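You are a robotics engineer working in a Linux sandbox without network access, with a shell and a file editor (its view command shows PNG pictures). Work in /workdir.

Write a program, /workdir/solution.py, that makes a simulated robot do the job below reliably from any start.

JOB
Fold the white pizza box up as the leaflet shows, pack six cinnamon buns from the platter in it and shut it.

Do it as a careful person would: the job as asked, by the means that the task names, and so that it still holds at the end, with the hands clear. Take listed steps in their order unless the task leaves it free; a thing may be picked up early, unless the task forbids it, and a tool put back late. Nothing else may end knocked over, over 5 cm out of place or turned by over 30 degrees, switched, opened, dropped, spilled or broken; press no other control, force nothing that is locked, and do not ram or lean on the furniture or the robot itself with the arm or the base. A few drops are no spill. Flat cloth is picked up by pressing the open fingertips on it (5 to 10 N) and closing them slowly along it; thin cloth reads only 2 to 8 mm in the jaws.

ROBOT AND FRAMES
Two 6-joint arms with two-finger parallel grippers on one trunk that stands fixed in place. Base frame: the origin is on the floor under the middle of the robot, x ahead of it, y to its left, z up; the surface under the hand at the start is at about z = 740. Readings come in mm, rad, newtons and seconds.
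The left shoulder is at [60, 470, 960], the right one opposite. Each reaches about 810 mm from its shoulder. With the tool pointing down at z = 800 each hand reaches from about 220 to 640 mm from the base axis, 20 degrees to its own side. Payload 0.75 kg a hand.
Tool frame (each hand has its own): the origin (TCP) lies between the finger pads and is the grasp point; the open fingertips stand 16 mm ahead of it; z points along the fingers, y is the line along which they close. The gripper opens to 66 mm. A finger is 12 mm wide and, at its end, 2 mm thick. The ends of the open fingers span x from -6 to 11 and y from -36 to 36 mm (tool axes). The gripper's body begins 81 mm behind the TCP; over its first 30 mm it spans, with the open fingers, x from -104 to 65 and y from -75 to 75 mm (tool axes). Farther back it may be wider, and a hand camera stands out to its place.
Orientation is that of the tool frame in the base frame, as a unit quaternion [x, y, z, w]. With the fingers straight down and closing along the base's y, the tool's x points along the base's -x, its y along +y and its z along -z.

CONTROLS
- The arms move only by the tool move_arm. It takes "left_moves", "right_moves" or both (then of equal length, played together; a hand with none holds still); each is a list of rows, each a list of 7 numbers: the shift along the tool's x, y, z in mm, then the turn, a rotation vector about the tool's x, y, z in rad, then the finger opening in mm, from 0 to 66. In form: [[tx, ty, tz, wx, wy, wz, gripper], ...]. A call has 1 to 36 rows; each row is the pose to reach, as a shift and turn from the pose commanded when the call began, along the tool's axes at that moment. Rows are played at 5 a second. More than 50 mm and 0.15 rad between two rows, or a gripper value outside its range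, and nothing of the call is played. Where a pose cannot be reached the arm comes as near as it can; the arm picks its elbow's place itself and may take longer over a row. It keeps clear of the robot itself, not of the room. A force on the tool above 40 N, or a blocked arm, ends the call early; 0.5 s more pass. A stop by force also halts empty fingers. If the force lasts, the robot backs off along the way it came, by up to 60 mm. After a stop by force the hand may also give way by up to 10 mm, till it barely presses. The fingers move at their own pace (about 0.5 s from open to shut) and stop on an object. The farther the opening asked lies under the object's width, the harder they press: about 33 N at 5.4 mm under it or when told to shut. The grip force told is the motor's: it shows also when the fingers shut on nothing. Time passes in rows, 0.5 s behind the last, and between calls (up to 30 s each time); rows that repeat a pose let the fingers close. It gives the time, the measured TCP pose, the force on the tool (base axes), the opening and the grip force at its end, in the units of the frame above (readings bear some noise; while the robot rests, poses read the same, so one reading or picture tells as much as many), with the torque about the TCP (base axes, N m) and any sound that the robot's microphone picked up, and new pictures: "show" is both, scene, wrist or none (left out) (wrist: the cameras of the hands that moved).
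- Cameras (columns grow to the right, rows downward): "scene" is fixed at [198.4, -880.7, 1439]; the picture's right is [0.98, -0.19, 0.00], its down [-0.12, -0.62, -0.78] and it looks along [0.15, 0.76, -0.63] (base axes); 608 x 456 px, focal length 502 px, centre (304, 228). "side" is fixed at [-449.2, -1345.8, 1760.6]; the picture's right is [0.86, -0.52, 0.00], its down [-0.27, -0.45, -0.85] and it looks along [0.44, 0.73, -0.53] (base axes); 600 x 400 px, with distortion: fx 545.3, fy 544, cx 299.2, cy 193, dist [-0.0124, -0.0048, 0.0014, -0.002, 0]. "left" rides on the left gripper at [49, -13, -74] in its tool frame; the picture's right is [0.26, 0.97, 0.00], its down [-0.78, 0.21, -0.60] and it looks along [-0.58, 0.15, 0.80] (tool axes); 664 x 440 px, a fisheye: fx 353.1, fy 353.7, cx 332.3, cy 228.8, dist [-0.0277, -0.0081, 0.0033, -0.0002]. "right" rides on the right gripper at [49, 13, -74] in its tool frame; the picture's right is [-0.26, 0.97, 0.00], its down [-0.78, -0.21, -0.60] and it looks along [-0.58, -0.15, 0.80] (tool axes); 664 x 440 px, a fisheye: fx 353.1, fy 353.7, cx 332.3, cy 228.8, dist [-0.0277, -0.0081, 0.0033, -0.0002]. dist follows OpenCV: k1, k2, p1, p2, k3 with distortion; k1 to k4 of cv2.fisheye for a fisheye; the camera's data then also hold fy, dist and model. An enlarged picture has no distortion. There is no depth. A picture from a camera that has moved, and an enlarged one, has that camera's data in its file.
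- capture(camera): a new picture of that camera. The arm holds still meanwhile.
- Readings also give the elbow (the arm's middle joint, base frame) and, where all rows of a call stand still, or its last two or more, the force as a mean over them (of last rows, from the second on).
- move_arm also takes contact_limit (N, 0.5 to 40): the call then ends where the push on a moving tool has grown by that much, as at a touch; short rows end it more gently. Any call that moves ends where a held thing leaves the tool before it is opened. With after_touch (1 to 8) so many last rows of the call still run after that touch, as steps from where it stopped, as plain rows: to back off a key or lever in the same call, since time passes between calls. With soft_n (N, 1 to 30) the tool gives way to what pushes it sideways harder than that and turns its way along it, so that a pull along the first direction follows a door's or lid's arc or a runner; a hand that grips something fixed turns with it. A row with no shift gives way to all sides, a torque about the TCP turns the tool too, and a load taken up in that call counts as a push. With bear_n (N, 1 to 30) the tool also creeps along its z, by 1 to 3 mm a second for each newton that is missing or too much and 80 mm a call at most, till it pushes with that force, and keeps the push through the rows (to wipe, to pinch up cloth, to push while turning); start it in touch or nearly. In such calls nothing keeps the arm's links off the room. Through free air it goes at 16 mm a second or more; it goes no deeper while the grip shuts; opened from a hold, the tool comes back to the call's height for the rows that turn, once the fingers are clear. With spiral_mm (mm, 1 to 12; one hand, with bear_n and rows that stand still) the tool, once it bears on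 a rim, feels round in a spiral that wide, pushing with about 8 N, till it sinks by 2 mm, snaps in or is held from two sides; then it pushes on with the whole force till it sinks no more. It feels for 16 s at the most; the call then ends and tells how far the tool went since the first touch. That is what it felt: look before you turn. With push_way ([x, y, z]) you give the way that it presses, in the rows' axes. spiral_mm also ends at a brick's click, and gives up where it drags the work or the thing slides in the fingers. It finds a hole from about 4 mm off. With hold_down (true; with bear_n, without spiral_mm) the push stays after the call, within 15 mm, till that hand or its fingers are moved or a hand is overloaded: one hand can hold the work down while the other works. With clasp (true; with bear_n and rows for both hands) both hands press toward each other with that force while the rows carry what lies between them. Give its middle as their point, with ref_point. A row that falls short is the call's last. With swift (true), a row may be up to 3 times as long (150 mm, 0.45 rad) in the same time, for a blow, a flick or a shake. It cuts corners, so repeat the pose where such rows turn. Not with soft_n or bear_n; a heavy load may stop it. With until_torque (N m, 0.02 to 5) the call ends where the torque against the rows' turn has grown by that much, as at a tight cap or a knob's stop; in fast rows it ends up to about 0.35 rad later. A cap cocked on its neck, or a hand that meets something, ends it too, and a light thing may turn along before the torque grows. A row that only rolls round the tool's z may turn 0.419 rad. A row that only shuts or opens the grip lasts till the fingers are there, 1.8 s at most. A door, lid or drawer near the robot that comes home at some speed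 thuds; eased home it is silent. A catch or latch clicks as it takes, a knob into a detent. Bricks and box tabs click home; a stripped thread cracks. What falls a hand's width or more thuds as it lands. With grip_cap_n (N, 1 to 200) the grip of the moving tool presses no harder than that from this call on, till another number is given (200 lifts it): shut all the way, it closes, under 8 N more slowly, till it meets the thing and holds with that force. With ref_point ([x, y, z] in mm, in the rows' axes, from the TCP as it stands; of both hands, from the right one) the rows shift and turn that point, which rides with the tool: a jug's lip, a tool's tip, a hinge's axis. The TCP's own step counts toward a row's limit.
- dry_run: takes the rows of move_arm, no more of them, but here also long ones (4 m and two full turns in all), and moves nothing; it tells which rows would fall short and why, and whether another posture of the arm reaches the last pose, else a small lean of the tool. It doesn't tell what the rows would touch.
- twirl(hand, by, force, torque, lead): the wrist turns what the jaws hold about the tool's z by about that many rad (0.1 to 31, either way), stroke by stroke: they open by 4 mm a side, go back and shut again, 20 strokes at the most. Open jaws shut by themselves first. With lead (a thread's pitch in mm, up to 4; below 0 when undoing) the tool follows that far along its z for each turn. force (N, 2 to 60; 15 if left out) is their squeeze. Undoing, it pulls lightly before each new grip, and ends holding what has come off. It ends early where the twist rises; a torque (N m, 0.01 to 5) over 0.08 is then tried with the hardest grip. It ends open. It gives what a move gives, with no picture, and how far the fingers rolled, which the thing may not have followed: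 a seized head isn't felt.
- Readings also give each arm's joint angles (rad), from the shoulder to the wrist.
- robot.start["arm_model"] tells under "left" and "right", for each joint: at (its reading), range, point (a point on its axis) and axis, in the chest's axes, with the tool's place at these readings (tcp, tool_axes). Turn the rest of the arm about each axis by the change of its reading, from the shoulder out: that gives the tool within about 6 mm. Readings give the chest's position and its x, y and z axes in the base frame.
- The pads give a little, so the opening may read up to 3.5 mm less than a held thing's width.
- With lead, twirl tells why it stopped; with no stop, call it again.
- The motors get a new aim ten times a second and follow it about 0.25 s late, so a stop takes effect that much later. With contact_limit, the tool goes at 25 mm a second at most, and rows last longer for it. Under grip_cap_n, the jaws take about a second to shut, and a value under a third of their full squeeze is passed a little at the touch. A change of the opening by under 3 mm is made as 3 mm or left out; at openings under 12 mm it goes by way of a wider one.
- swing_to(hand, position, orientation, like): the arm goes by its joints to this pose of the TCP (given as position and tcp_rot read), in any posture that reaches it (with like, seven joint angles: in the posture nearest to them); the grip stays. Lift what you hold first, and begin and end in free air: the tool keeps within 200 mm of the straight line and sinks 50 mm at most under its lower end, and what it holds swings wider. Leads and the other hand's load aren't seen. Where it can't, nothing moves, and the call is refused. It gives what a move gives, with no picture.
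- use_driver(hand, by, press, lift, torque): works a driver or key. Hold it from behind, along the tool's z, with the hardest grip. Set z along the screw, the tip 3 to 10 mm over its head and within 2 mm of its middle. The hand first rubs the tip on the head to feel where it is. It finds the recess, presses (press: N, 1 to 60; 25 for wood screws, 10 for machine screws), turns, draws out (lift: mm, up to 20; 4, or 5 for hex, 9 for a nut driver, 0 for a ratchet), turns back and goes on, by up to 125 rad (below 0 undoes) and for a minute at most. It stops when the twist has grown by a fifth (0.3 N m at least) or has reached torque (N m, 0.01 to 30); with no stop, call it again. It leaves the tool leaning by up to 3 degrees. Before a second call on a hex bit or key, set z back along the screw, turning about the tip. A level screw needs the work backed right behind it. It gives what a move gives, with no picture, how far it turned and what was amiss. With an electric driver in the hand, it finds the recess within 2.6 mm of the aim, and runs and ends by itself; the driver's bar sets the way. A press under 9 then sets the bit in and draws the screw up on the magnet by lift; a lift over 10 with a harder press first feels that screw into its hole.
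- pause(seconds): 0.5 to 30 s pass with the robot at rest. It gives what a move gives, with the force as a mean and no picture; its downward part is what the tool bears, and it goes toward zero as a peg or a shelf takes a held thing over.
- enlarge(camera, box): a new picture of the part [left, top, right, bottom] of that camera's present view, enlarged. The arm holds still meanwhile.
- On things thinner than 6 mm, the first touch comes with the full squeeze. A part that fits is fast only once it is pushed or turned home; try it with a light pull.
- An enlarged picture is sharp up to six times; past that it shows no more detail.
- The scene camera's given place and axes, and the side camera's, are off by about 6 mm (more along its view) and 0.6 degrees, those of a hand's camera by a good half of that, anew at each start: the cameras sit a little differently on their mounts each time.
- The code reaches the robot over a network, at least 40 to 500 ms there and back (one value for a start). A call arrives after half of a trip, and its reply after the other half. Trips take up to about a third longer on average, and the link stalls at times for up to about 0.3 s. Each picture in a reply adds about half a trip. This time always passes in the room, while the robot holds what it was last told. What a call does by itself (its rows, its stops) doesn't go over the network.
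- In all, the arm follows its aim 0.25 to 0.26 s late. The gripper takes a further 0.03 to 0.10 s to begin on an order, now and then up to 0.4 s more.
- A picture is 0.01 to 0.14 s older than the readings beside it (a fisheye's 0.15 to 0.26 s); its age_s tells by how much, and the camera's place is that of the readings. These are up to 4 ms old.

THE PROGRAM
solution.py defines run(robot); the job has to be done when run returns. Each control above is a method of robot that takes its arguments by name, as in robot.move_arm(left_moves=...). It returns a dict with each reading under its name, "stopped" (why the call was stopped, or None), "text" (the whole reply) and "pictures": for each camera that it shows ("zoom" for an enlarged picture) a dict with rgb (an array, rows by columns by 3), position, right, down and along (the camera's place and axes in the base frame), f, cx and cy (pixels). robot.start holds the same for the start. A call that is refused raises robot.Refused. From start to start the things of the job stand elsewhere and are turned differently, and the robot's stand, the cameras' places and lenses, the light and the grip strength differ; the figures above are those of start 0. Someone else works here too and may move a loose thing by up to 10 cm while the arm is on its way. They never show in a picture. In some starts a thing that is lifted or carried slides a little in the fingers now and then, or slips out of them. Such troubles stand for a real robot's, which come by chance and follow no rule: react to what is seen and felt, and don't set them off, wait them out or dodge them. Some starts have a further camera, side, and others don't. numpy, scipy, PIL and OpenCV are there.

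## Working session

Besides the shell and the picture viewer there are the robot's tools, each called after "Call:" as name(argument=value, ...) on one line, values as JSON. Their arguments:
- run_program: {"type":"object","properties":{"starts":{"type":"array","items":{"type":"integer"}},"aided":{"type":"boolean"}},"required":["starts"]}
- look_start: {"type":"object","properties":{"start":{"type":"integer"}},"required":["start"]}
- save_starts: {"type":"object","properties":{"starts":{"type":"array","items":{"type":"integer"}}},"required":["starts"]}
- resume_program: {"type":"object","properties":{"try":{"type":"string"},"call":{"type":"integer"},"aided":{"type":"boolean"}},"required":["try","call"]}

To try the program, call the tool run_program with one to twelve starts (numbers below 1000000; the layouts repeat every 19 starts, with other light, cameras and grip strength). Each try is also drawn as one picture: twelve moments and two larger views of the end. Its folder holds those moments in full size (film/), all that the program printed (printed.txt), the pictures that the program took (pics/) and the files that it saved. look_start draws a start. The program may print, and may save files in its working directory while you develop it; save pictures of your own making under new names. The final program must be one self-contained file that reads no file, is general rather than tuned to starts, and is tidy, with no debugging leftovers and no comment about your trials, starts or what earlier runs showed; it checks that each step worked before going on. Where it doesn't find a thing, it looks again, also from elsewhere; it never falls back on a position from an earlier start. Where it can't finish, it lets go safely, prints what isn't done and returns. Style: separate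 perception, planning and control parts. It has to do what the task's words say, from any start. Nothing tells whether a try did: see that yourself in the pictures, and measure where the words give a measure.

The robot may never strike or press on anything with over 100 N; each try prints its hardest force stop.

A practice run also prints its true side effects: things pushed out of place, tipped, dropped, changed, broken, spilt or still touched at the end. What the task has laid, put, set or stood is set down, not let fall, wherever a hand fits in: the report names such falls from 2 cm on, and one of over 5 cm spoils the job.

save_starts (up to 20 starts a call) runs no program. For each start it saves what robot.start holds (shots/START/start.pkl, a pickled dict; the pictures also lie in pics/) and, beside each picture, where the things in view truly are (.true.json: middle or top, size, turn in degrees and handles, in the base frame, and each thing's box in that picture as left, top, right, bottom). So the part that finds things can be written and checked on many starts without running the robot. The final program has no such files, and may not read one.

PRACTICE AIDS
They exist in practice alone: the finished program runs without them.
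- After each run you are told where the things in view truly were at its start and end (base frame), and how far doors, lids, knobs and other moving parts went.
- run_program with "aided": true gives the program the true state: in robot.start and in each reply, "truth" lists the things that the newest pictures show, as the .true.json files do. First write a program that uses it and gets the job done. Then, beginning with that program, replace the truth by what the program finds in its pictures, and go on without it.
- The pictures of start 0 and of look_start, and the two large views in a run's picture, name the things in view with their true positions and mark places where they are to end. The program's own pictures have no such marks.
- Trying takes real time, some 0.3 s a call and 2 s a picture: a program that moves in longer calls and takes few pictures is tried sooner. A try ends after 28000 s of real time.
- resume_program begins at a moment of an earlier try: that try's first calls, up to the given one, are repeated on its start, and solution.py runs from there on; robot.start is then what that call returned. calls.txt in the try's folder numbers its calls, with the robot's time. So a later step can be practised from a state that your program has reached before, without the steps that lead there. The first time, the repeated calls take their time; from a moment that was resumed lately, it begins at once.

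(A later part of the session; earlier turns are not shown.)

```bash
cd /workdir && cat src/a_geometry.py src/b_perception.py
```

```text
"""Fold a pizza box, pack six buns in it and shut it.

The file has four parts: geometry and models, perception, control, and the plan of the job.
Lengths are in mm, forces in N and angles in degrees, except for the arms' joints (rad).
"""
import contextlib
import itertools
import re

import cv2
import numpy as np
from scipy.ndimage import gaussian_filter, map_coordinates
from scipy.optimize import least_squares
from scipy.spatial.transform import Rotation


class Failed(Exception):
    """A step could not be done."""


# ======================================================================================
# Geometry and models
# ======================================================================================

TABLE = 740.0
DOWN = np.diag([-1.0, 1.0, -1.0])       # fingers down, closing along y
TIP_X, TIP_Z = 3.8, 16.0                # middle of the fingertips in the tool frame
OPEN = 66.0
PLATTER, PLATTER_TOP = np.array([260.0, 170.0]), TABLE + 10
BUNS, BUN_RADIUS, BUN_HEIGHT = 6, 25.0, 24.0


def sin(degrees):
    return np.sin(np.radians(degrees))


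def cos(degrees):
    return np.cos(np.radians(degrees))


def unit(vector):
    vector = np.asarray(vector, float)
    return vector / (np.linalg.norm(vector, axis=-1, keepdims=True) + 1e-12)


def rot_x(degrees):
    c, s = cos(degrees), sin(degrees)
    return np.array([[1, 0, 0], [0, c, -s], [0, s, c]])


def rot_y(degrees):
    c, s = cos(degrees), sin(degrees)
    return np.array([[c, 0, s], [0, 1, 0], [-s, 0, c]])


def rot_z(degrees):
    c, s = cos(degrees), sin(degrees)
    return np.array([[c, -s, 0], [s, c, 0], [0, 0, 1]])


def pose(position, rotation=np.eye(3)):
    frame = np.eye(4)
    frame[:3, :3], frame[:3, 3] = rotation, position
    return frame


def on_table(x, y, yaw):
    return pose([x, y, TABLE], rot_z(yaw))


def carry(frame, points):
    return np.asarray(points, float) @ frame[:3, :3].T + frame[:3, 3]


def from_twist(twist):
    return pose(twist[:3], Rotation.from_rotvec(twist[3:]).as_matrix())


def twist_between(start, end):
    """Shift and rotation vector that lead from one pose to another, in the first one's axes."""
    step = np.linalg.inv(start) @ end
    return np.r_[step[:3, 3], Rotation.from_matrix(step[:3, :3]).as_rotvec()]


def poses_between(start, end, step, turn):
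    twist = twist_between(start, end)
    count = max(1, int(np.ceil(max(np.linalg.norm(twist[:3]) / step, np.linalg.norm(twist[3:]) / turn))))
    return [start @ from_twist(twist * k / count) for k in range(1, count + 1)]


def tool_pose(frame, point, rotation, finger=0.0):
    """Tool pose that puts the fingertip at tool y = `finger` on a point of a frame."""
    return frame @ pose(np.asarray(point, float) - rotation @ [TIP_X, finger, TIP_Z], rotation)


class Kinematics:
    """One arm's six joints: waist, shoulder, elbow, forearm roll, wrist pitch and wrist roll."""

    UPPER, FORE, HAND = np.array([59.55, 0, 300.0]), 300.0, 199.8
    REACH, LEAST_PITCH = 590.0, 0.3
    LOW = np.array([-3.0, -1.8, 0.45, -3.0, 0.0, -3.0])
    HIGH = np.array([3.0, 1.2, 3.05, 3.0, 2.15, 3.0])

    def __init__(self, side):
        self.shoulder = np.array([60.0, 470.0 if side == "left" else -470.0, 960.0])

    def chain(self, joints):
        """The tool's pose, the joints' axes and a point on each."""
        links = ([0, 0, 0], [0, 0, 0], self.UPPER, [0, 0, self.FORE], [0, 0, 0], [0, 0, 0])
        rotation, point, axes, points = np.eye(3), self.shoulder, [], []
        for angle, link, axis in zip(np.degrees(joints), links, (2, 1, 1, 2, 1, 2)):
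            point = point + rotation @ link
            rotation = rotation @ (rot_z if axis == 2 else rot_y)(angle)
            axes.append(rotation[:, axis])
            points.append(point)
        return pose(point + self.HAND * rotation[:, 2], rotation), np.array(axes), np.array(points)

    def forward(self, joints):
        return self.chain(joints)[0]

    def inverse(self, tool):
        """Joint angles for a tool pose; beyond its reach the arm is taken as stretched."""
        wrist = tool[:3, 3] - self.HAND * tool[:3, 2] - self.shoulder
        upper, crank = np.linalg.norm(self.UPPER), np.arctan2(self.UPPER[0], self.UPPER[2])
        bend = np.arccos(np.clip((wrist @ wrist - upper ** 2 - self.FORE ** 2) / (2 * upper * self.FORE), -1, 1))
        waist = np.arctan2(wrist[1], wrist[0])
        shoulder = (np.arctan2(np.hypot(*wrist[:2]), wrist[2]) - crank
                    - np.arctan2(self.FORE * np.sin(bend), upper + self.FORE * np.cos(bend)))
        rest = (rot_z(np.degrees(waist)) @ rot_y(np.degrees(shoulder + bend + crank))).T @ tool[:3, :3]
        return np.array([waist, shoulder, bend + crank, np.arctan2(rest[1, 2], rest[0, 2]),
                         np.arccos(np.clip(rest[2, 2], -1, 1)), np.arctan2(rest[2, 1], -rest[2, 0])])

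    def reaches(self, tool):
        joints = self.inverse(tool)
        return bool(np.all(joints > self.LOW) and np.all(joints < self.HIGH))

    def ease(self, tool):
        """How far (mm) a pose is from the stretched arm, and from the straight wrist at which the joints whirl."""
        wrist = tool[:3, 3] - self.HAND * tool[:3, 2] - self.shoulder
        return min(self.REACH - np.linalg.norm(wrist), (self.inverse(tool)[4] - self.LEAST_PITCH) * self.HAND)

    def gravity(self, joints):
        """Torque of the arm's own weight on each joint (N m)."""
        tool, axes, points = self.chain(joints)
        masses = ((0.8, (points[1] + points[2]) / 2, 2), (0.7, (points[2] + points[4]) / 2, 3),
                  (0.9, 0.65 * points[4] + 0.35 * tool[:3, 3], 5))
        torque = np.zeros(6)
        for mass, middle, borne_by in masses:
            arms = (middle - points[:borne_by]) / 1000
            torque[:borne_by] -= 9.81 * mass * (arms[:, 1] * axes[:borne_by, 0] - arms[:, 0] * axes[:borne_by, 1])
        return torque


# The blank lies in the box frame: origin under the middle of the base, u across, v toward the
# front wall. "Right" is the side with u < 0.
CARD = 2.8
HALF_WIDTH, HALF_DEPTH, WALL = 101.5, 86.5, 53.5
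LID_HINGE, LID_HALF_WIDTH, LID_DEPTH = -140.5, 97.5, 162.0


class Panel:
    """A convex piece of the blank. Its hinge passes through `hinge`, square to `outward`."""

    SPACING = 6.0

    def __init__(self, name, parent, hinge, outward, corners, creases, holes=()):
        self.name, self.parent = name, parent
        self.hinge, self.outward = np.array([*hinge, CARD / 2]), np.array([*outward, 0.0])
        corners = np.array(corners, float)
        sides = self.sides_of(corners)
        self.corners = np.array([[*c, z] for c in corners for z in (0, CARD)])
        self.planes = np.array([[0, 0, 1, -CARD], [0, 0, -1, 0]] + [[*n, 0, -n @ a] for a, _, n in sides])
        self.white = np.array([True, True] + [k in creases for k in range(len(sides))])
        edges = [(*side, z, False) for side in sides for z in (0, CARD)]
        edges += [(a, b, -n, CARD, True) for hole in holes for a, b, n in self.sides_of(np.array(hole, float))]
        points, tangents, normals, in_hole = [], [], [], []
        for a, b, normal, z, hole in edges:
            count = int(np.linalg.norm(b - a) / self.SPACING)
            for share in (np.arange(count) + 1) / (count + 1):
                points.append([*(a + share * (b - a)), z])
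                tangents.append([*unit(b - a), 0])
                normals.append([*normal, 0])
                in_hole.append(hole)
        self.points, self.tangents, self.normals, self.in_hole = map(np.array, (points, tangents, normals, in_hole))

    @staticmethod
    def sides_of(corners):
        sides = []
        for a, b in zip(corners, np.roll(corners, -1, 0)):
            normal = unit([b[1] - a[1], a[0] - b[0]])
            sides.append((a, b, normal * np.sign(normal @ (a - corners.mean(0)))))
        return sides

    def bent(self, angle):
        axes = np.stack([self.outward, np.cross([0, 0, 1], self.outward), [0, 0, 1]], 1)
        rotation = axes @ rot_y(-angle) @ axes.T
        return pose(self.hinge - rotation @ self.hinge, rotation)


def blank_panels():
    def strip(name, parent, near, far, near_half, far_half, creases):
        corners = [(-near_half, near), (near_half, near), (far_half, far), (-far_half, far)]
        return Panel(name, parent, (0, near), (0, np.sign(far - near)), corners, creases)

    slots = [[(s * 37.7, 78), (s * 74.7, 78), (s * 74.7, 82.8), (s * 37.7, 82.8)] for s in (-1, 1)]
    base = [(s * HALF_WIDTH, t * HALF_DEPTH) for s, t in ((-1, -1), (1, -1), (1, 1), (-1, 1))]
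    panels = [Panel("base", None, (0, 0), (1, 0), base, range(4), slots),
              strip("front wall", "base", HALF_DEPTH, 140, 102.8, 102.8, (0, 2)),
              strip("wall top", "front wall", 140, 147, 99, 99, (0, 2)),
              strip("inner wall", "wall top", 147, 197.5, 98.8, 96.0, (0,)),
              strip("back wall", "base", -HALF_DEPTH, LID_HINGE, 101.6, 101.6, (0, 2)),
              strip("lid", "back wall", LID_HINGE, LID_HINGE - LID_DEPTH, LID_HALF_WIDTH, LID_HALF_WIDTH, range(4)),
              strip("lid flap", "lid", LID_HINGE - LID_DEPTH, -347.5, 93.3, 81, (0,))]
    side = [(HALF_WIDTH, -83.6), (HALF_WIDTH, 83.6), (155.0, 83.6), (155.0, -83.6)]
    ear = [(105.4, 83.6), (153.1, 83.6), (153.1, 123.0), (143.1, 143.2), (105.4, 143.2)]
    wing = [(LID_HALF_WIDTH, -146), (LID_HALF_WIDTH, -296.5), (142.7, -278.2), (142.7, -194.8), (133.1, -176.8),
            (124.1, -163.3), (115.0, -153.4), (106.7, -147.6)]
    tab = [(38.3, 197.5), (74.8, 197.5), (71.5, 200.6), (41.2, 200.6)]
    for hand, s in (("right", -1), ("left", 1)):
        panels += [Panel(f"{hand} side", "base", (s * HALF_WIDTH, 0), (s, 0), np.multiply(side, (s, 1)), (0, 1, 3)),
                   Panel(f"{hand} lid wing", "lid", (s * LID_HALF_WIDTH, 0), (s, 0), np.multiply(wing, (s, 1)), (0,)),
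                   Panel(f"{hand} tab", "inner wall", (0, 197.5), (0, 1), np.multiply(tab, (s, 1)), (0,))]
        panels += [Panel(f"{hand} {end} ear", f"{hand} side", (0, t * 83.6), (0, t), np.multiply(ear, (s, t)), (0,))
                   for end, t in (("front", 1), ("back", -1))]
    return {panel.name: panel for panel in panels}


PANELS = blank_panels()
HINGES = [name for name in PANELS if name != "base" and not name.endswith("tab")]
LOCKED = {"front wall": 89.5, "wall top": 86.0, "inner wall": 93.5, "left side": 89.0, "right side": 89.0,
          "left front ear": 89.5, "right front ear": 89.5}


def hanging_on(names):
    """The named panels and all that hang on them."""
    found = []
    for name, panel in PANELS.items():
        if name in names or panel.parent in found:
            found.append(name)
    return found


class Box:
    """Where the box stands and how far each of its creases is bent."""

    def __init__(self, x, y, yaw, angles=None):
        self.x, self.y, self.yaw = x, y, yaw
        self.angles = dict(angles or dict.fromkeys(HINGES, 0.0))

    @property
    def frame(self):
        return on_table(self.x, self.y, self.yaw)

    def moved(self, x, y, yaw):
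        return Box(x, y, yaw, self.angles)

    def bent(self, angles):
        return Box(self.x, self.y, self.yaw, {**self.angles, **angles})

    def is_loose(self, hinge):
        """Whether a crease may have moved by itself: not while it is flat, nor once the front wall has locked it."""
        if self.angles["wall top"] > 75 and hinge in LOCKED:
            return False
        return bool(self.angles[hinge]) or hinge.endswith("ear") and self.angles[PANELS[hinge].parent] > 60

    def panel_frames(self):
        frames = {None: self.frame}
        for name, panel in PANELS.items():
            frames[name] = frames[panel.parent] @ panel.bent(self.angles.get(name, 0.0))
        return frames

    def corners(self, names=PANELS):
        frames = self.panel_frames()
        return np.concatenate([carry(frames[name], PANELS[name].corners) for name in names])

    def first_hits(self, origin, rays):
        """For each ray: the distance to the card, and how white it looks there. Steep outer faces may lie in shade."""
        frames = self.panel_frames()
        nearest, white = np.full(len(rays), np.inf), np.zeros(len(rays))
        for name, panel in PANELS.items():
            planes = panel.planes @ np.linalg.inv(frames[name])
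            slope = rays @ planes[:, :3].T
            crossing = -(planes @ [*origin, 1]) / np.where(abs(slope) < 1e-9, 1e-9, slope)
            entries = np.where(slope < 0, crossing, -np.inf)
            entry, leaving = entries.max(1), np.where(slope >= 0, crossing, np.inf).min(1)
            hit = (entry < leaving) & (entry > 0) & (entry < nearest)
            shaded = (np.arange(len(planes)) == 1) & (planes[:, 2] < 0.3)
            nearest[hit], white[hit] = entry[hit], (panel.white - shaded / 2)[entries.argmax(1)[hit]]
        return nearest, white

    def is_near(self, points, margin):
        """Which of the points lie, seen from above, no farther than this outside the card's outline."""
        outline = cv2.convexHull(np.float32(self.corners()[:, :2]))
        return np.array([cv2.pointPolygonTest(outline, (float(x), float(y)), True) > -margin for x, y, _ in points], bool)

    def footprint(self, grid, margin=0.0):
        """Mask of the cells of a table grid that lie under the card."""
        mask = np.zeros(grid.shape, np.uint8)
        for name in PANELS:
            cells = np.round(grid.cells(self.corners([name])) * 16).astype(np.int32)
            cv2.fillConvexPoly(mask, cv2.convexHull(cells), 1, shift=4)
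        return cv2.distanceTransform(1 - mask, cv2.DIST_L2, 3) * grid.step <= margin


class Grid:
    """Square cells over a part of the table; columns run along x and rows along y."""

    def __init__(self, x_range, y_range, step):
        self.origin, self.step = np.array([x_range[0], y_range[0]], float), step
        self.xy = np.stack(np.meshgrid(np.arange(*x_range, step), np.arange(*y_range, step)), -1)
        self.shape = self.xy.shape[:2]

    def cells(self, points):
        return (np.asarray(points)[..., :2] - self.origin) / self.step

    def points(self, height):
        return np.dstack([self.xy, np.full(self.shape, height)])


# ======================================================================================
# Perception
# ======================================================================================

WORK_AREA = Grid((120, 820), (-760, 380), 3.0)


def given_place(picture):
    u, _, v = np.linalg.svd(np.stack([picture["right"], picture["down"], picture["along"]], 1))
    return pose(picture["position"], u @ v)


class Picture:
    """A picture with its lens and with the place of its camera in the base frame."""

    def __init__(self, data, place=None, fingers=()):
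        self.place = given_place(data) if place is None else place
        self.fisheye = data.get("model") == "fisheye"
        self.lens = np.array([data["f"], data.get("fy", data["f"])])
        self.centre = np.array([data["cx"], data["cy"]]) - 0.5
< truncated lines 340-462 >
...])

    change, information = np.zeros(len(spread)), np.eye(len(spread))
    for reach in reaches:
        current, picture.place = state(change)
        edges = Edges(picture, current)
        offsets, found = edges.measure(reach)

        def shifts(trial):
            moved, camera = state(trial)
            return np.sum((picture.pixels(edges.points_of(moved), camera) - edges.pixels) * edges.normals, 1)

        slopes = np.stack([shifts(change + 0.01 * axis) / 0.01 for axis in np.eye(len(change))], 1)
        step, scale = np.zeros(len(change)), max(0.4, reach / 4)
        for _ in range(5):
            weights = found / (scale ** 2 + (slopes @ step - offsets) ** 2) / 4
            information = slopes.T @ (slopes * weights[:, None]) + np.eye(len(change))
            step = np.linalg.solve(information, slopes.T @ (weights * offsets) - change)
        change = change + step
    fitted, picture.place = state(change)
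    return fitted, picture.place, np.linalg.inv(information) * np.outer(spread, spread)


def search_place(picture, box, names, shift, turn, count=8):
    """The place near the given one at which the named panels best match the picture."""
    edges = Edges(picture, box, names)
    local = carry(np.linalg.inv(box.frame), edges.points)
    shifts = np.array(list(itertools.product(*[np.linspace(-shift, shift, 2 * count + 1)] * 2, [0])))
    width = max(2.0, 0.7 * shift / count * picture.lens[0] / np.linalg.norm(box.frame[:3, 3] - picture.place[:3, 3]))
    best, best_score = box, -1
    for yaw in box.yaw + np.linspace(-turn, turn, 2 * count + 1):
        points = carry(on_table(box.x, box.y, yaw), local) + shifts[:, None]
        scores = edges.contrast(picture.pixels(points), width).sum(1)
        if scores.max() > best_score:
            best_score, (x, y, _) = scores.max(), shifts[scores.argmax()]
            best = box.moved(box.x + x, box.y + y, yaw)
    return best


def search_angle(picture, box, hinge):
    """The box with the angle of this hinge that best matches the picture. The inner wall bends with the wall top."""
    def bent(angle, share):
        return box.bent({hinge: (1 - share) * angle, **({"wall top": share * angle} if share else {})})

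    def score(candidate, width):
        edges = Edges(picture, bent(*candidate), hanging_on([hinge]))
        return np.sum(np.maximum(edges.contrast(edges.pixels, width), edges.contrast(edges.pixels, 2)) - 0.4)

    shares = (0.1, 0.3, 0.5) if hinge == "inner wall" else (0,)
    rough = sorted(itertools.product(range(0, 113, 4), shares[::2]), key=lambda candidate: -score(candidate, 5))[:2]
    fine = {(angle + step, share) for angle, _ in rough for step in range(-2, 3) for share in shares}
    best = max(fine, key=lambda candidate: score(candidate, 2))
    return bent(*best) if score(best, 2) > 3 else box


def fit_box(picture, box, worked):
    """Fit the box's place and angles from a rough start. Returns the box, its frame, and each panel's agreeing points."""
    place, camera_and_box = picture.place, [1.0] * 3 + [0.002] * 3 + [8, 8, 2]
    doubtful = [PANELS[name].parent for name in worked if name.endswith("front ear")] + list(worked)
    for attempt in range(2):
        for hinge in doubtful:
            box = search_angle(picture, box, hinge)
        loose = [name for name in HINGES if name in worked or box.is_loose(name)]
        box = fit_edges(picture, box, loose, camera_and_box + [4] * len(loose), (6, 5, 4, 3, 2))[0]
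        edges = Edges(picture, box)
        agreement = edges.agreement()
        votes = {name: agreement[edges.owners == name] for name in PANELS}
        doubtful = [name for name in loose if name != "wall top"
                    and (name in worked or len(votes[name]) > 5 and votes[name].mean() < 0.35)]
        frame, picture.place = place @ np.linalg.inv(picture.place) @ box.frame, place
        if not doubtful:
            break
    return box, frame, votes


def track_box(picture, box, worked=(), shift=20, turn=5):
    """The box as a picture shows it, given roughly where it is; None if the picture doesn't match.

    The hinges named in `worked` may have any angle and have to be in sight. Beside the box comes the
    frame in which the hand that took the picture will meet it.
    """
    starts = [box]
    for names in ([name for name in PANELS if name not in hanging_on(worked)], PANELS)[:1 + bool(worked)]:
        start = search_place(picture, box, names, shift, turn)
        if all(np.hypot(start.x - other.x, start.y - other.y) + 2 * abs(start.yaw - other.yaw) > 5 for other in starts):
            starts.append(start)
    box, frame, votes = max((fit_box(picture, start, worked) for start in starts),
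                            key=lambda fit: np.sum(np.concatenate(list(fit[2].values())) - 0.5))
    agreement = np.concatenate(list(votes.values()))
    seen = all(sum(votes[name].sum() for name in hanging_on([hinge])) > 5 for hinge in worked)
    return (box, frame) if seen and agreement.sum() > 45 and agreement.mean() > 0.68 else None


def card_likeness(rgb):
    """From -1 for wood to 1 for white card, by the colours of a table that shows some of both."""
    blueness = (rgb[..., 2] + 2) / (rgb[..., 0] + 2)
    lit = blueness[rgb.max(-1) > 0.5 * np.percentile(rgb.max(-1), 95)]
    wood, card = np.percentile(lit, [20, 88])
    return np.clip((2 * blueness - wood - card) / max(card - wood, 0.1) * 2, -1, 1)


def find_blank(picture, box):
    """Look all over the table for the outline of the box. Returns the best place and its score."""
    rgb, shown = picture.from_above(WORK_AREA, TABLE + CARD)
    likeness = np.float32(card_likeness(rgb) * shown)
    patch, best, best_score = Grid((-390, 391), (-390, 391), WORK_AREA.step), box, -1
    for yaw in range(-90, 91, 2):
        turned = box.moved(0, 0, yaw)
        inside = turned.footprint(patch)
        rim = turned.footprint(patch, 14) & ~inside
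        template = np.float32(inside / inside.sum() - rim / rim.sum()) / 2
        scores = cv2.filter2D(likeness, -1, template, borderType=cv2.BORDER_CONSTANT)
        if scores.max() > best_score:
            best_score, best = scores.max(), box.moved(*WORK_AREA.xy.reshape(-1, 2)[scores.argmax()], yaw)
    return best, best_score


def sight_blank(picture, box):
    """Correct the place of a camera that may be some degrees off by the outline of the flat blank.

    Returns the covariance of that place, or None if the picture doesn't match.
    """
    edges = Edges(picture, box)
    turns = np.radians(list(itertools.product(np.arange(-9, 9.1, 1.0), np.arange(-9, 9.1, 1.0), range(-8, 9, 2))))
    places = [picture.place @ from_twist(np.r_[0, 0, 0, turn]) for turn in turns]
    picture.place = max(places, key=lambda place: edges.contrast(picture.pixels(edges.points, place), 5).sum())
    covariance = fit_edges(picture, box, [], [15] * 3 + [0.05] * 3 + [1e-3] * 3, (10, 8, 6, 4, 3, 2, 2))[2]
    agreement = Edges(picture, box).agreement()
    return covariance[:6, :6] if agreement.sum() > 80 and agreement.mean() > 0.7 else None


def finger_edges(gap):
    """Points on the outlines of the fingertips as a hand camera sees them, with tangents and outward vectors."""
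    rows = []
    for s in (-1, 1):
        y = s * (gap / 2 - 0.25)
        for start, along, steps, outward in (
                ([-1.25, y, TIP_Z], [1, 0, 0], np.linspace(1.5, 8.5, 8), [0, 0, 1]),
                ([-1.25, y, TIP_Z], [-0.35, s * 0.09, -1], np.linspace(2, 24, 10), [-1, 0, 0]),
                ([8.8, y + s * 1.2, TIP_Z], [0.19, s * 0.46, -1], np.linspace(3, 24, 10), [1, s, 0])):
            rows += [(np.add(start, np.multiply(along, step)), unit(along), outward) for step in steps]
    return np.array(rows, float).transpose(1, 0, 2)


def finger_hulls(tool, gap):
    corners = np.array([(-1.3, 0, 16), (8.8, 1.2, 16), (-27, 7, -58), (23, 36, -58), (23, 7, -58), (-20, 45, -58)])
    return [carry(tool, (corners + [0, gap / 2, 0]) * [1, s, 1]) for s in (-1, 1)]


MOUNT_SPREAD = np.array([2.5, 2.5, 5, 0.005, 0.005, 0.005])


def sight_fingers(pictures, mount, gap):
    """Find the fingertips in a hand camera's pictures. Returns a function: mount -> errors in pixels."""
    points, tangents, outward = finger_edges(gap)
    picture = Picture({**pictures[0], "rgb": np.mean([data["rgb"] for data in pictures], 0)}, mount)
    darkness, change = -picture.rgb.mean(-1), np.zeros(6)
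    for reach in (20, 12, 8, 5, 3, 3):
        picture.place = mount @ from_twist(change * MOUNT_SPREAD)
        pixels, normals = pixel_normals(picture, points, tangents, outward)
        offsets, fall = picture.steps(darkness, pixels, normals, reach)

        def errors(place):
            return (np.sum((picture.pixels(points, place) - pixels) * normals, 1) - offsets) * (fall > 3)

        change = least_squares(lambda c: np.r_[errors(mount @ from_twist(c * MOUNT_SPREAD)) / max(0.5, reach / 4), c],
                               change, loss="soft_l1").x
    return errors


def calibrate(arms, sightings, fingers, box):
    """Find each arm's joint offsets and camera mount from its sightings of the blank and of its fingertips.

    A sighting is (arm, joint readings, camera in the box frame, covariance). Returns the box and the misfit.
    """
    joint_spread = np.radians([1.0, 0.5, 0.8, 2.5, 2.0, 2.5])
    noise = np.diag(np.r_[[0.4] * 3, [0.0012] * 3] ** 2)
    weights = [np.linalg.inv(np.linalg.cholesky(covariance + noise)) for *_, covariance in sightings]

    def unpack(x):
        parts = {arm: (part[:6] * joint_spread, arm.given_mount @ from_twist(part[6:] * MOUNT_SPREAD))
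                 for arm, part in zip(arms, x[3:].reshape(-1, 12))}
        return parts, box.moved(box.x + 30 * x[0], box.y + 30 * x[1], box.yaw + 5 * x[2])

    def misfits(x):
        parts, placed = unpack(x)
        return np.array([weight @ twist_between(placed.frame @ camera,
                                                arm.kinematics.forward(joints + parts[arm][0]) @ parts[arm][1])
                         for (arm, joints, camera, _), weight in zip(sightings, weights)])

    def residuals(x):
        parts = unpack(x)[0]
        return np.concatenate([x, misfits(x).ravel()] + [fingers[arm](parts[arm][1]) / 0.7 for arm in fingers])

    solution = least_squares(residuals, np.zeros(3 + 12 * len(arms)), loss="soft_l1", f_scale=2).x
    parts, placed = unpack(solution)
    for arm in arms:
        arm.set_calibration(*parts[arm])
    return placed, np.sqrt(np.mean(misfits(solution) ** 2, axis=1))


def standing_things(pictures, box):
    """Mask of the table's cells beside the flat blank on which something pale stands, such as the leaflet."""
    card, near = box.footprint(WORK_AREA), box.footprint(WORK_AREA, 6)
    around = box.footprint(WORK_AREA, 40) & ~near
    seen, wood = np.zeros((2, *WORK_AREA.shape))
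    for picture in pictures:
        rgb, shown = picture.from_above(WORK_AREA, TABLE)
        if (shown & card).any() and (shown & around).any():
            blueness = (rgb[..., 2] + 2) / (rgb[..., 0] + 2)
            limit = 0.42 * np.median(blueness[shown & card]) + 0.58 * np.percentile(blueness[shown & around], 30)
            seen += shown
            wood += shown & (blueness < limit)
    pale = np.uint8((wood < 0.3 * seen) & ~near & (WORK_AREA.xy[..., 0] > 300))
    mask = np.zeros_like(pale)
    for outline in cv2.findContours(cv2.morphologyEx(pale, cv2.MORPH_OPEN, np.ones((5, 5))), cv2.RETR_EXTERNAL,
                                    cv2.CHAIN_APPROX_SIMPLE)[0]:
        if cv2.contourArea(outline) * WORK_AREA.step ** 2 > 2500:
            cv2.fillPoly(mask, [outline], 1)
    return mask > 0


def platter_holds(platter, xy):
    return np.all(abs((xy - platter[:2, 3]) @ platter[:2, :2]) < PLATTER / 2, -1)


def find_platter(picture):
    """The frame of the platter, a brown rectangle that is darker than the table all round; None if not seen."""
    rgb, shown = picture.from_above(WORK_AREA, PLATTER_TOP)
    level = np.log(rgb[..., 1] + 5)
    brown = (rgb[..., 0] > 1.2 * rgb[..., 1]) & shown
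    patch, best, best_score = Grid((-180, 181), (-180, 181), WORK_AREA.step), None, 0.3
    for yaw in range(-90, 90, 2):
        place = on_table(0, 0, yaw)
        local = carry(np.linalg.inv(place), patch.points(TABLE))
        score = 0
        for axis, sign in itertools.product((0, 1), (-1, 1)):
            shift = sign * 5 * place[:2, axis] / WORK_AREA.step
            outer, inner = (cv2.warpAffine(np.float32(np.dstack([level, brown, shown])),
                                           np.c_[np.eye(2), -k * shift], level.shape[::-1]) for k in (1, -1))
            step = np.clip((outer[..., 0] - inner[..., 0]) / 0.25, 0, 1) * inner[..., 1] * outer[..., 2]
            edge = np.float32((abs(sign * local[..., axis] - PLATTER[axis] / 2) < 2)
                              & (abs(local[..., 1 - axis]) < PLATTER[1 - axis] / 2))
            score = score + cv2.filter2D(step, -1, edge / edge.sum() / 4, borderType=cv2.BORDER_CONSTANT)
        score = gaussian_filter(score, 1.0)
        if score.max() > best_score:
            best_score, best = score.max(), on_table(*WORK_AREA.xy.reshape(-1, 2)[score.argmax()], yaw)
    return best


def find_buns(picture, floor, centre, reach):
    """The middles (x, y) of the buns that lie at about this height near a point, the clearest first.

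    A bun shows as an orange patch whose edges, those of its spiral too, run round one point.
    """
    grid = Grid((centre[0] - reach, centre[0] + reach), (centre[1] - reach, centre[1] + reach), 1.0)
    offsets = Grid((-30, 31), (-30, 31), 1.0).xy @ [1, 1j]
    radius, around = abs(offsets), (offsets / np.maximum(abs(offsets), 1)) ** 2

    def roundness(height, inner, outer):
        rgb, shown = picture.from_above(grid, floor + height)
        slope_y, slope_x = np.gradient(np.log(rgb + 8), axis=(0, 1))
        slope = slope_x + 1j * slope_y
        edges = np.sum(slope ** 2, -1) / (np.sum(abs(slope) ** 2, -1) + 0.04 ** 2) * shown
        ring = (radius > inner) & (radius < outer)
        orange = np.float32(shown & (rgb[..., 0] > 1.25 * rgb[..., 1]) & (rgb[..., 1] > 1.1 * rgb[..., 2]))
        return (sum(cv2.filter2D(part(edges), -1, part(around) * ring / ring.sum()) for part in (np.real, np.imag)),
                cv2.blur(orange, (30, 30)))

    spiral, orange = roundness(BUN_HEIGHT - 1, 5, 20)
    outline = roundness(BUN_HEIGHT / 2, BUN_RADIUS - 3, BUN_RADIUS + 2)[0]
    score, found = gaussian_filter(spiral + outline, 1.5) * (orange > 0.5), []
    while score.max() > 0.6:
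        found.append(grid.xy.reshape(-1, 2)[score.argmax()])
        score[np.linalg.norm(grid.xy - found[-1], axis=-1) < 1.6 * BUN_RADIUS] = 0
    return np.reshape(found, (-1, 2))


def merge_buns(known, seen):
    """The known buns, and those of the newly seen ones that lie elsewhere."""
    return np.vstack([known] + [bun for bun in seen if np.all(np.linalg.norm(known - bun, axis=1) > 1.4 * BUN_RADIUS)])
```

```bash
cd /workdir && sed -n 18,150p src/b_perception.py
```

```text
    def __init__(self, data, place=None, fingers=()):
        self.place = given_place(data) if place is None else place
        self.fisheye = data.get("model") == "fisheye"
        self.lens = np.array([data["f"], data.get("fy", data["f"])])
        self.centre = np.array([data["cx"], data["cy"]]) - 0.5
        self.distortion = np.asarray(data.get("dist", np.zeros(5)), float)
        self.rgb = gaussian_filter(np.asarray(data["rgb"], np.float32), (0.7, 0.7, 0))
        whiteness = self.rgb[..., 2] - 0.45 * self.rgb[..., 0]
        self.whiteness = whiteness / max(np.percentile(whiteness, 95), 10)
        spread = self.rgb[..., 0] - self.rgb[..., 2]
        dark = (self.rgb.max(-1) < 0.33 * np.percentile(self.rgb.max(-1), 90)) & (spread < 0.3 * self.rgb[..., 0] + 3)
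        hidden = cv2.erode(dark.astype(np.uint8), np.ones((7, 7)))
        for corners in fingers:
            cv2.fillConvexPoly(hidden, cv2.convexHull(np.int32(self.pixels(corners))), 1)
        self.hidden = cv2.dilate(hidden, np.ones((13, 13)))

    def pixels(self, points, place=None):
        x, y, z = np.moveaxis(carry(np.linalg.inv(self.place if place is None else place), points), -1, 0)
        k = self.distortion
        if self.fisheye:
            radius = np.hypot(x, y) + 1e-9
            angle = np.minimum(np.arctan2(radius, z), 1.45)
            scale = angle * np.polyval([*k[3::-1], 1], angle ** 2) / radius
            x, y = x * scale, y * scale
        else:
            x, y = (np.clip(c / np.maximum(z, 1e-3), -1.2, 1.2) for c in (x, y))
            square = x * x + y * y
            scale = np.polyval([k[4], k[1], k[0], 1], square)
            x, y = (x * scale + 2 * k[2] * x * y + k[3] * (square + 2 * x * x),
                    y * scale + k[2] * (square + 2 * y * y) + 2 * k[3] * x * y)
        return np.stack([x, y], -1) * self.lens + self.centre

    @staticmethod
    def sample(image, pixels, order=1, outside=0):
        return map_coordinates(image, [pixels[..., 1], pixels[..., 0]], order=order, cval=outside)

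    def shows(self, pixels):
        return self.sample(self.hidden, pixels, 0, 1) == 0

    def centre_on(self, height):
        """Where the middle of the picture lies on a level plane, but no farther off than the camera is high."""
        eye, along = self.place[:3, 3], self.place[:3, 2]
        return eye[:2] + along[:2] * (eye[2] - height) / max(-along[2], 0.7)

    def from_above(self, grid, height):
        """The picture laid on a level plane, and a mask of the cells that it shows."""
        pixels = self.pixels(grid.points(height)).astype(np.float32)
        return cv2.remap(self.rgb, pixels[..., 0], pixels[..., 1], cv2.INTER_LINEAR), self.shows(pixels)

    def steps(self, image, pixels, normals, reach):
        """Where the image falls most steeply along each normal: the distance and the fall."""
        along = np.arange(-reach - 1, reach + 1.01, 0.5)
        probes = pixels[:, None] + normals[:, None] * along[:, None]
        values = self.sample(image, probes)
        fall = (values[:, :-2] - values[:, 2:]) * (1 - 0.4 * (along[1:-1] / reach) ** 2)
        best, row = np.clip(fall.argmax(1), 1, fall.shape[1] - 2), np.arange(len(fall))
        before, peak, after = (fall[row, best + k] for k in (-1, 0, 1))
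        shift = np.clip((before - after) / (2 * (before - 2 * peak + after) - 1e-9), -1, 1)
        return along[1:-1][best] + shift / 2, np.where(peak >= np.maximum(before, after), peak, 0)


def pixel_normals(picture, points, tangents, toward):
    """The pixels of edge points, and the edges' normals there, on the side of the given vectors."""
    pixels = picture.pixels(points)
    normals = unit((picture.pixels(points + 0.1 * tangents) - pixels)[:, ::-1] * [1, -1])
    sides = np.sum(normals * (picture.pixels(points + 0.1 * toward) - pixels), 1)
    return pixels, normals * np.where(sides < 0, -1, 1)[:, None]


class Edges:
    """The points of the box's edges that a picture should show between white card and anything else."""

    def __init__(self, picture, box, names=PANELS):
        frames, eye, panels = box.panel_frames(), picture.place[:3, 3], [PANELS[name] for name in names]
        owners = np.concatenate([[panel.name] * len(panel.points) for panel in panels])
        local = np.concatenate([panel.points for panel in panels])
        in_hole = np.concatenate([panel.in_hole for panel in panels])
        points = np.concatenate([carry(frames[panel.name], panel.points) for panel in panels])
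        tangents = np.concatenate([panel.tangents @ frames[panel.name][:3, :3].T for panel in panels])
        outward = np.concatenate([panel.normals @ frames[panel.name][:3, :3].T for panel in panels])
        rays, distance = unit(points - eye), np.linalg.norm(points - eye, axis=1)
        across = unit(np.cross(rays, tangents))
        across *= np.where(np.sum(across * outward, 1) < 0, -1, 1)[:, None]
        near_in, white_in = box.first_hits(eye, rays - across * 0.4 / picture.lens[0])
        near_out, white_out = box.first_hits(eye, rays + across * 0.4 / picture.lens[0])
        white_out *= ~in_hole
        in_view = (np.minimum(near_in, near_out) > distance - 6) & (box.first_hits(eye, rays)[0] > distance - 1)
        pixels, normals = pixel_normals(picture, points, tangents, across * np.where(white_in > white_out, 1, -1)[:, None])
        keep = (white_in != white_out) & in_view & picture.shows(pixels)
        self.picture, self.owners, self.local = picture, owners[keep], local[keep]
        self.least = np.where(abs(white_in - white_out) < 1, 0.5, 0)[keep]      # what an edge at a shaded face counts if missing
        self.points, self.pixels, self.normals = points[keep], pixels[keep], normals[keep]

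    def points_of(self, box):
        frames, points = box.panel_frames(), np.zeros_like(self.local)
        for name in set(self.owners):
            points[self.owners == name] = carry(frames[name], self.local[self.owners == name])
        return points

    def contrast(self, pixels, width):
        """How much whiter the picture is on the card's side of each point, from 0 to 1."""
        inside, outside = (self.picture.sample(self.picture.whiteness, pixels + k * width * self.normals, 0)
                           for k in (-1, 1))
        drop = (inside - outside) / np.maximum(inside, 0.3)
        return np.where(self.picture.shows(pixels), np.clip((drop - 0.15) / 0.35, 0.7 * self.least, 1), 0.3)

    def measure(self, reach):
        """How far the picture's edges lie from the points, and which were found."""
        offsets, fall = self.picture.steps(self.picture.whiteness, self.pixels, self.normals, reach)
        return offsets, (fall > 0.04) & self.picture.shows(self.pixels + self.normals * offsets[:, None])

    def agreement(self, tolerance=1.2):
        offsets, found = self.measure(3)
        return np.maximum(found & (abs(offsets) < tolerance), self.least)


def fit_edges(picture, box, hinges, spread, reaches):
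    """Fit the camera's place (6 numbers), the box's place (3) and some hinges to the picture's edges.

    `spread` is how far each number may be off. Returns the box, the camera's place and the covariance.
    """
    place, spread = picture.place, np.asarray(spread, float)

    def state(change):
        change = change * spread
        angles = {name: box.angles[name] + c for name, c in zip(hinges, change[9:])}
        moved = box.moved(box.x + change[6], box.y + change[7], box.yaw + change[8]).bent(angles)
        return moved, place @ from_twist(change[:6])

    change, information = np.zeros(len(spread)), np.eye(len(spread))
    for reach in reaches:
        current, picture.place = state(change)
        edges = Edges(picture, current)
```

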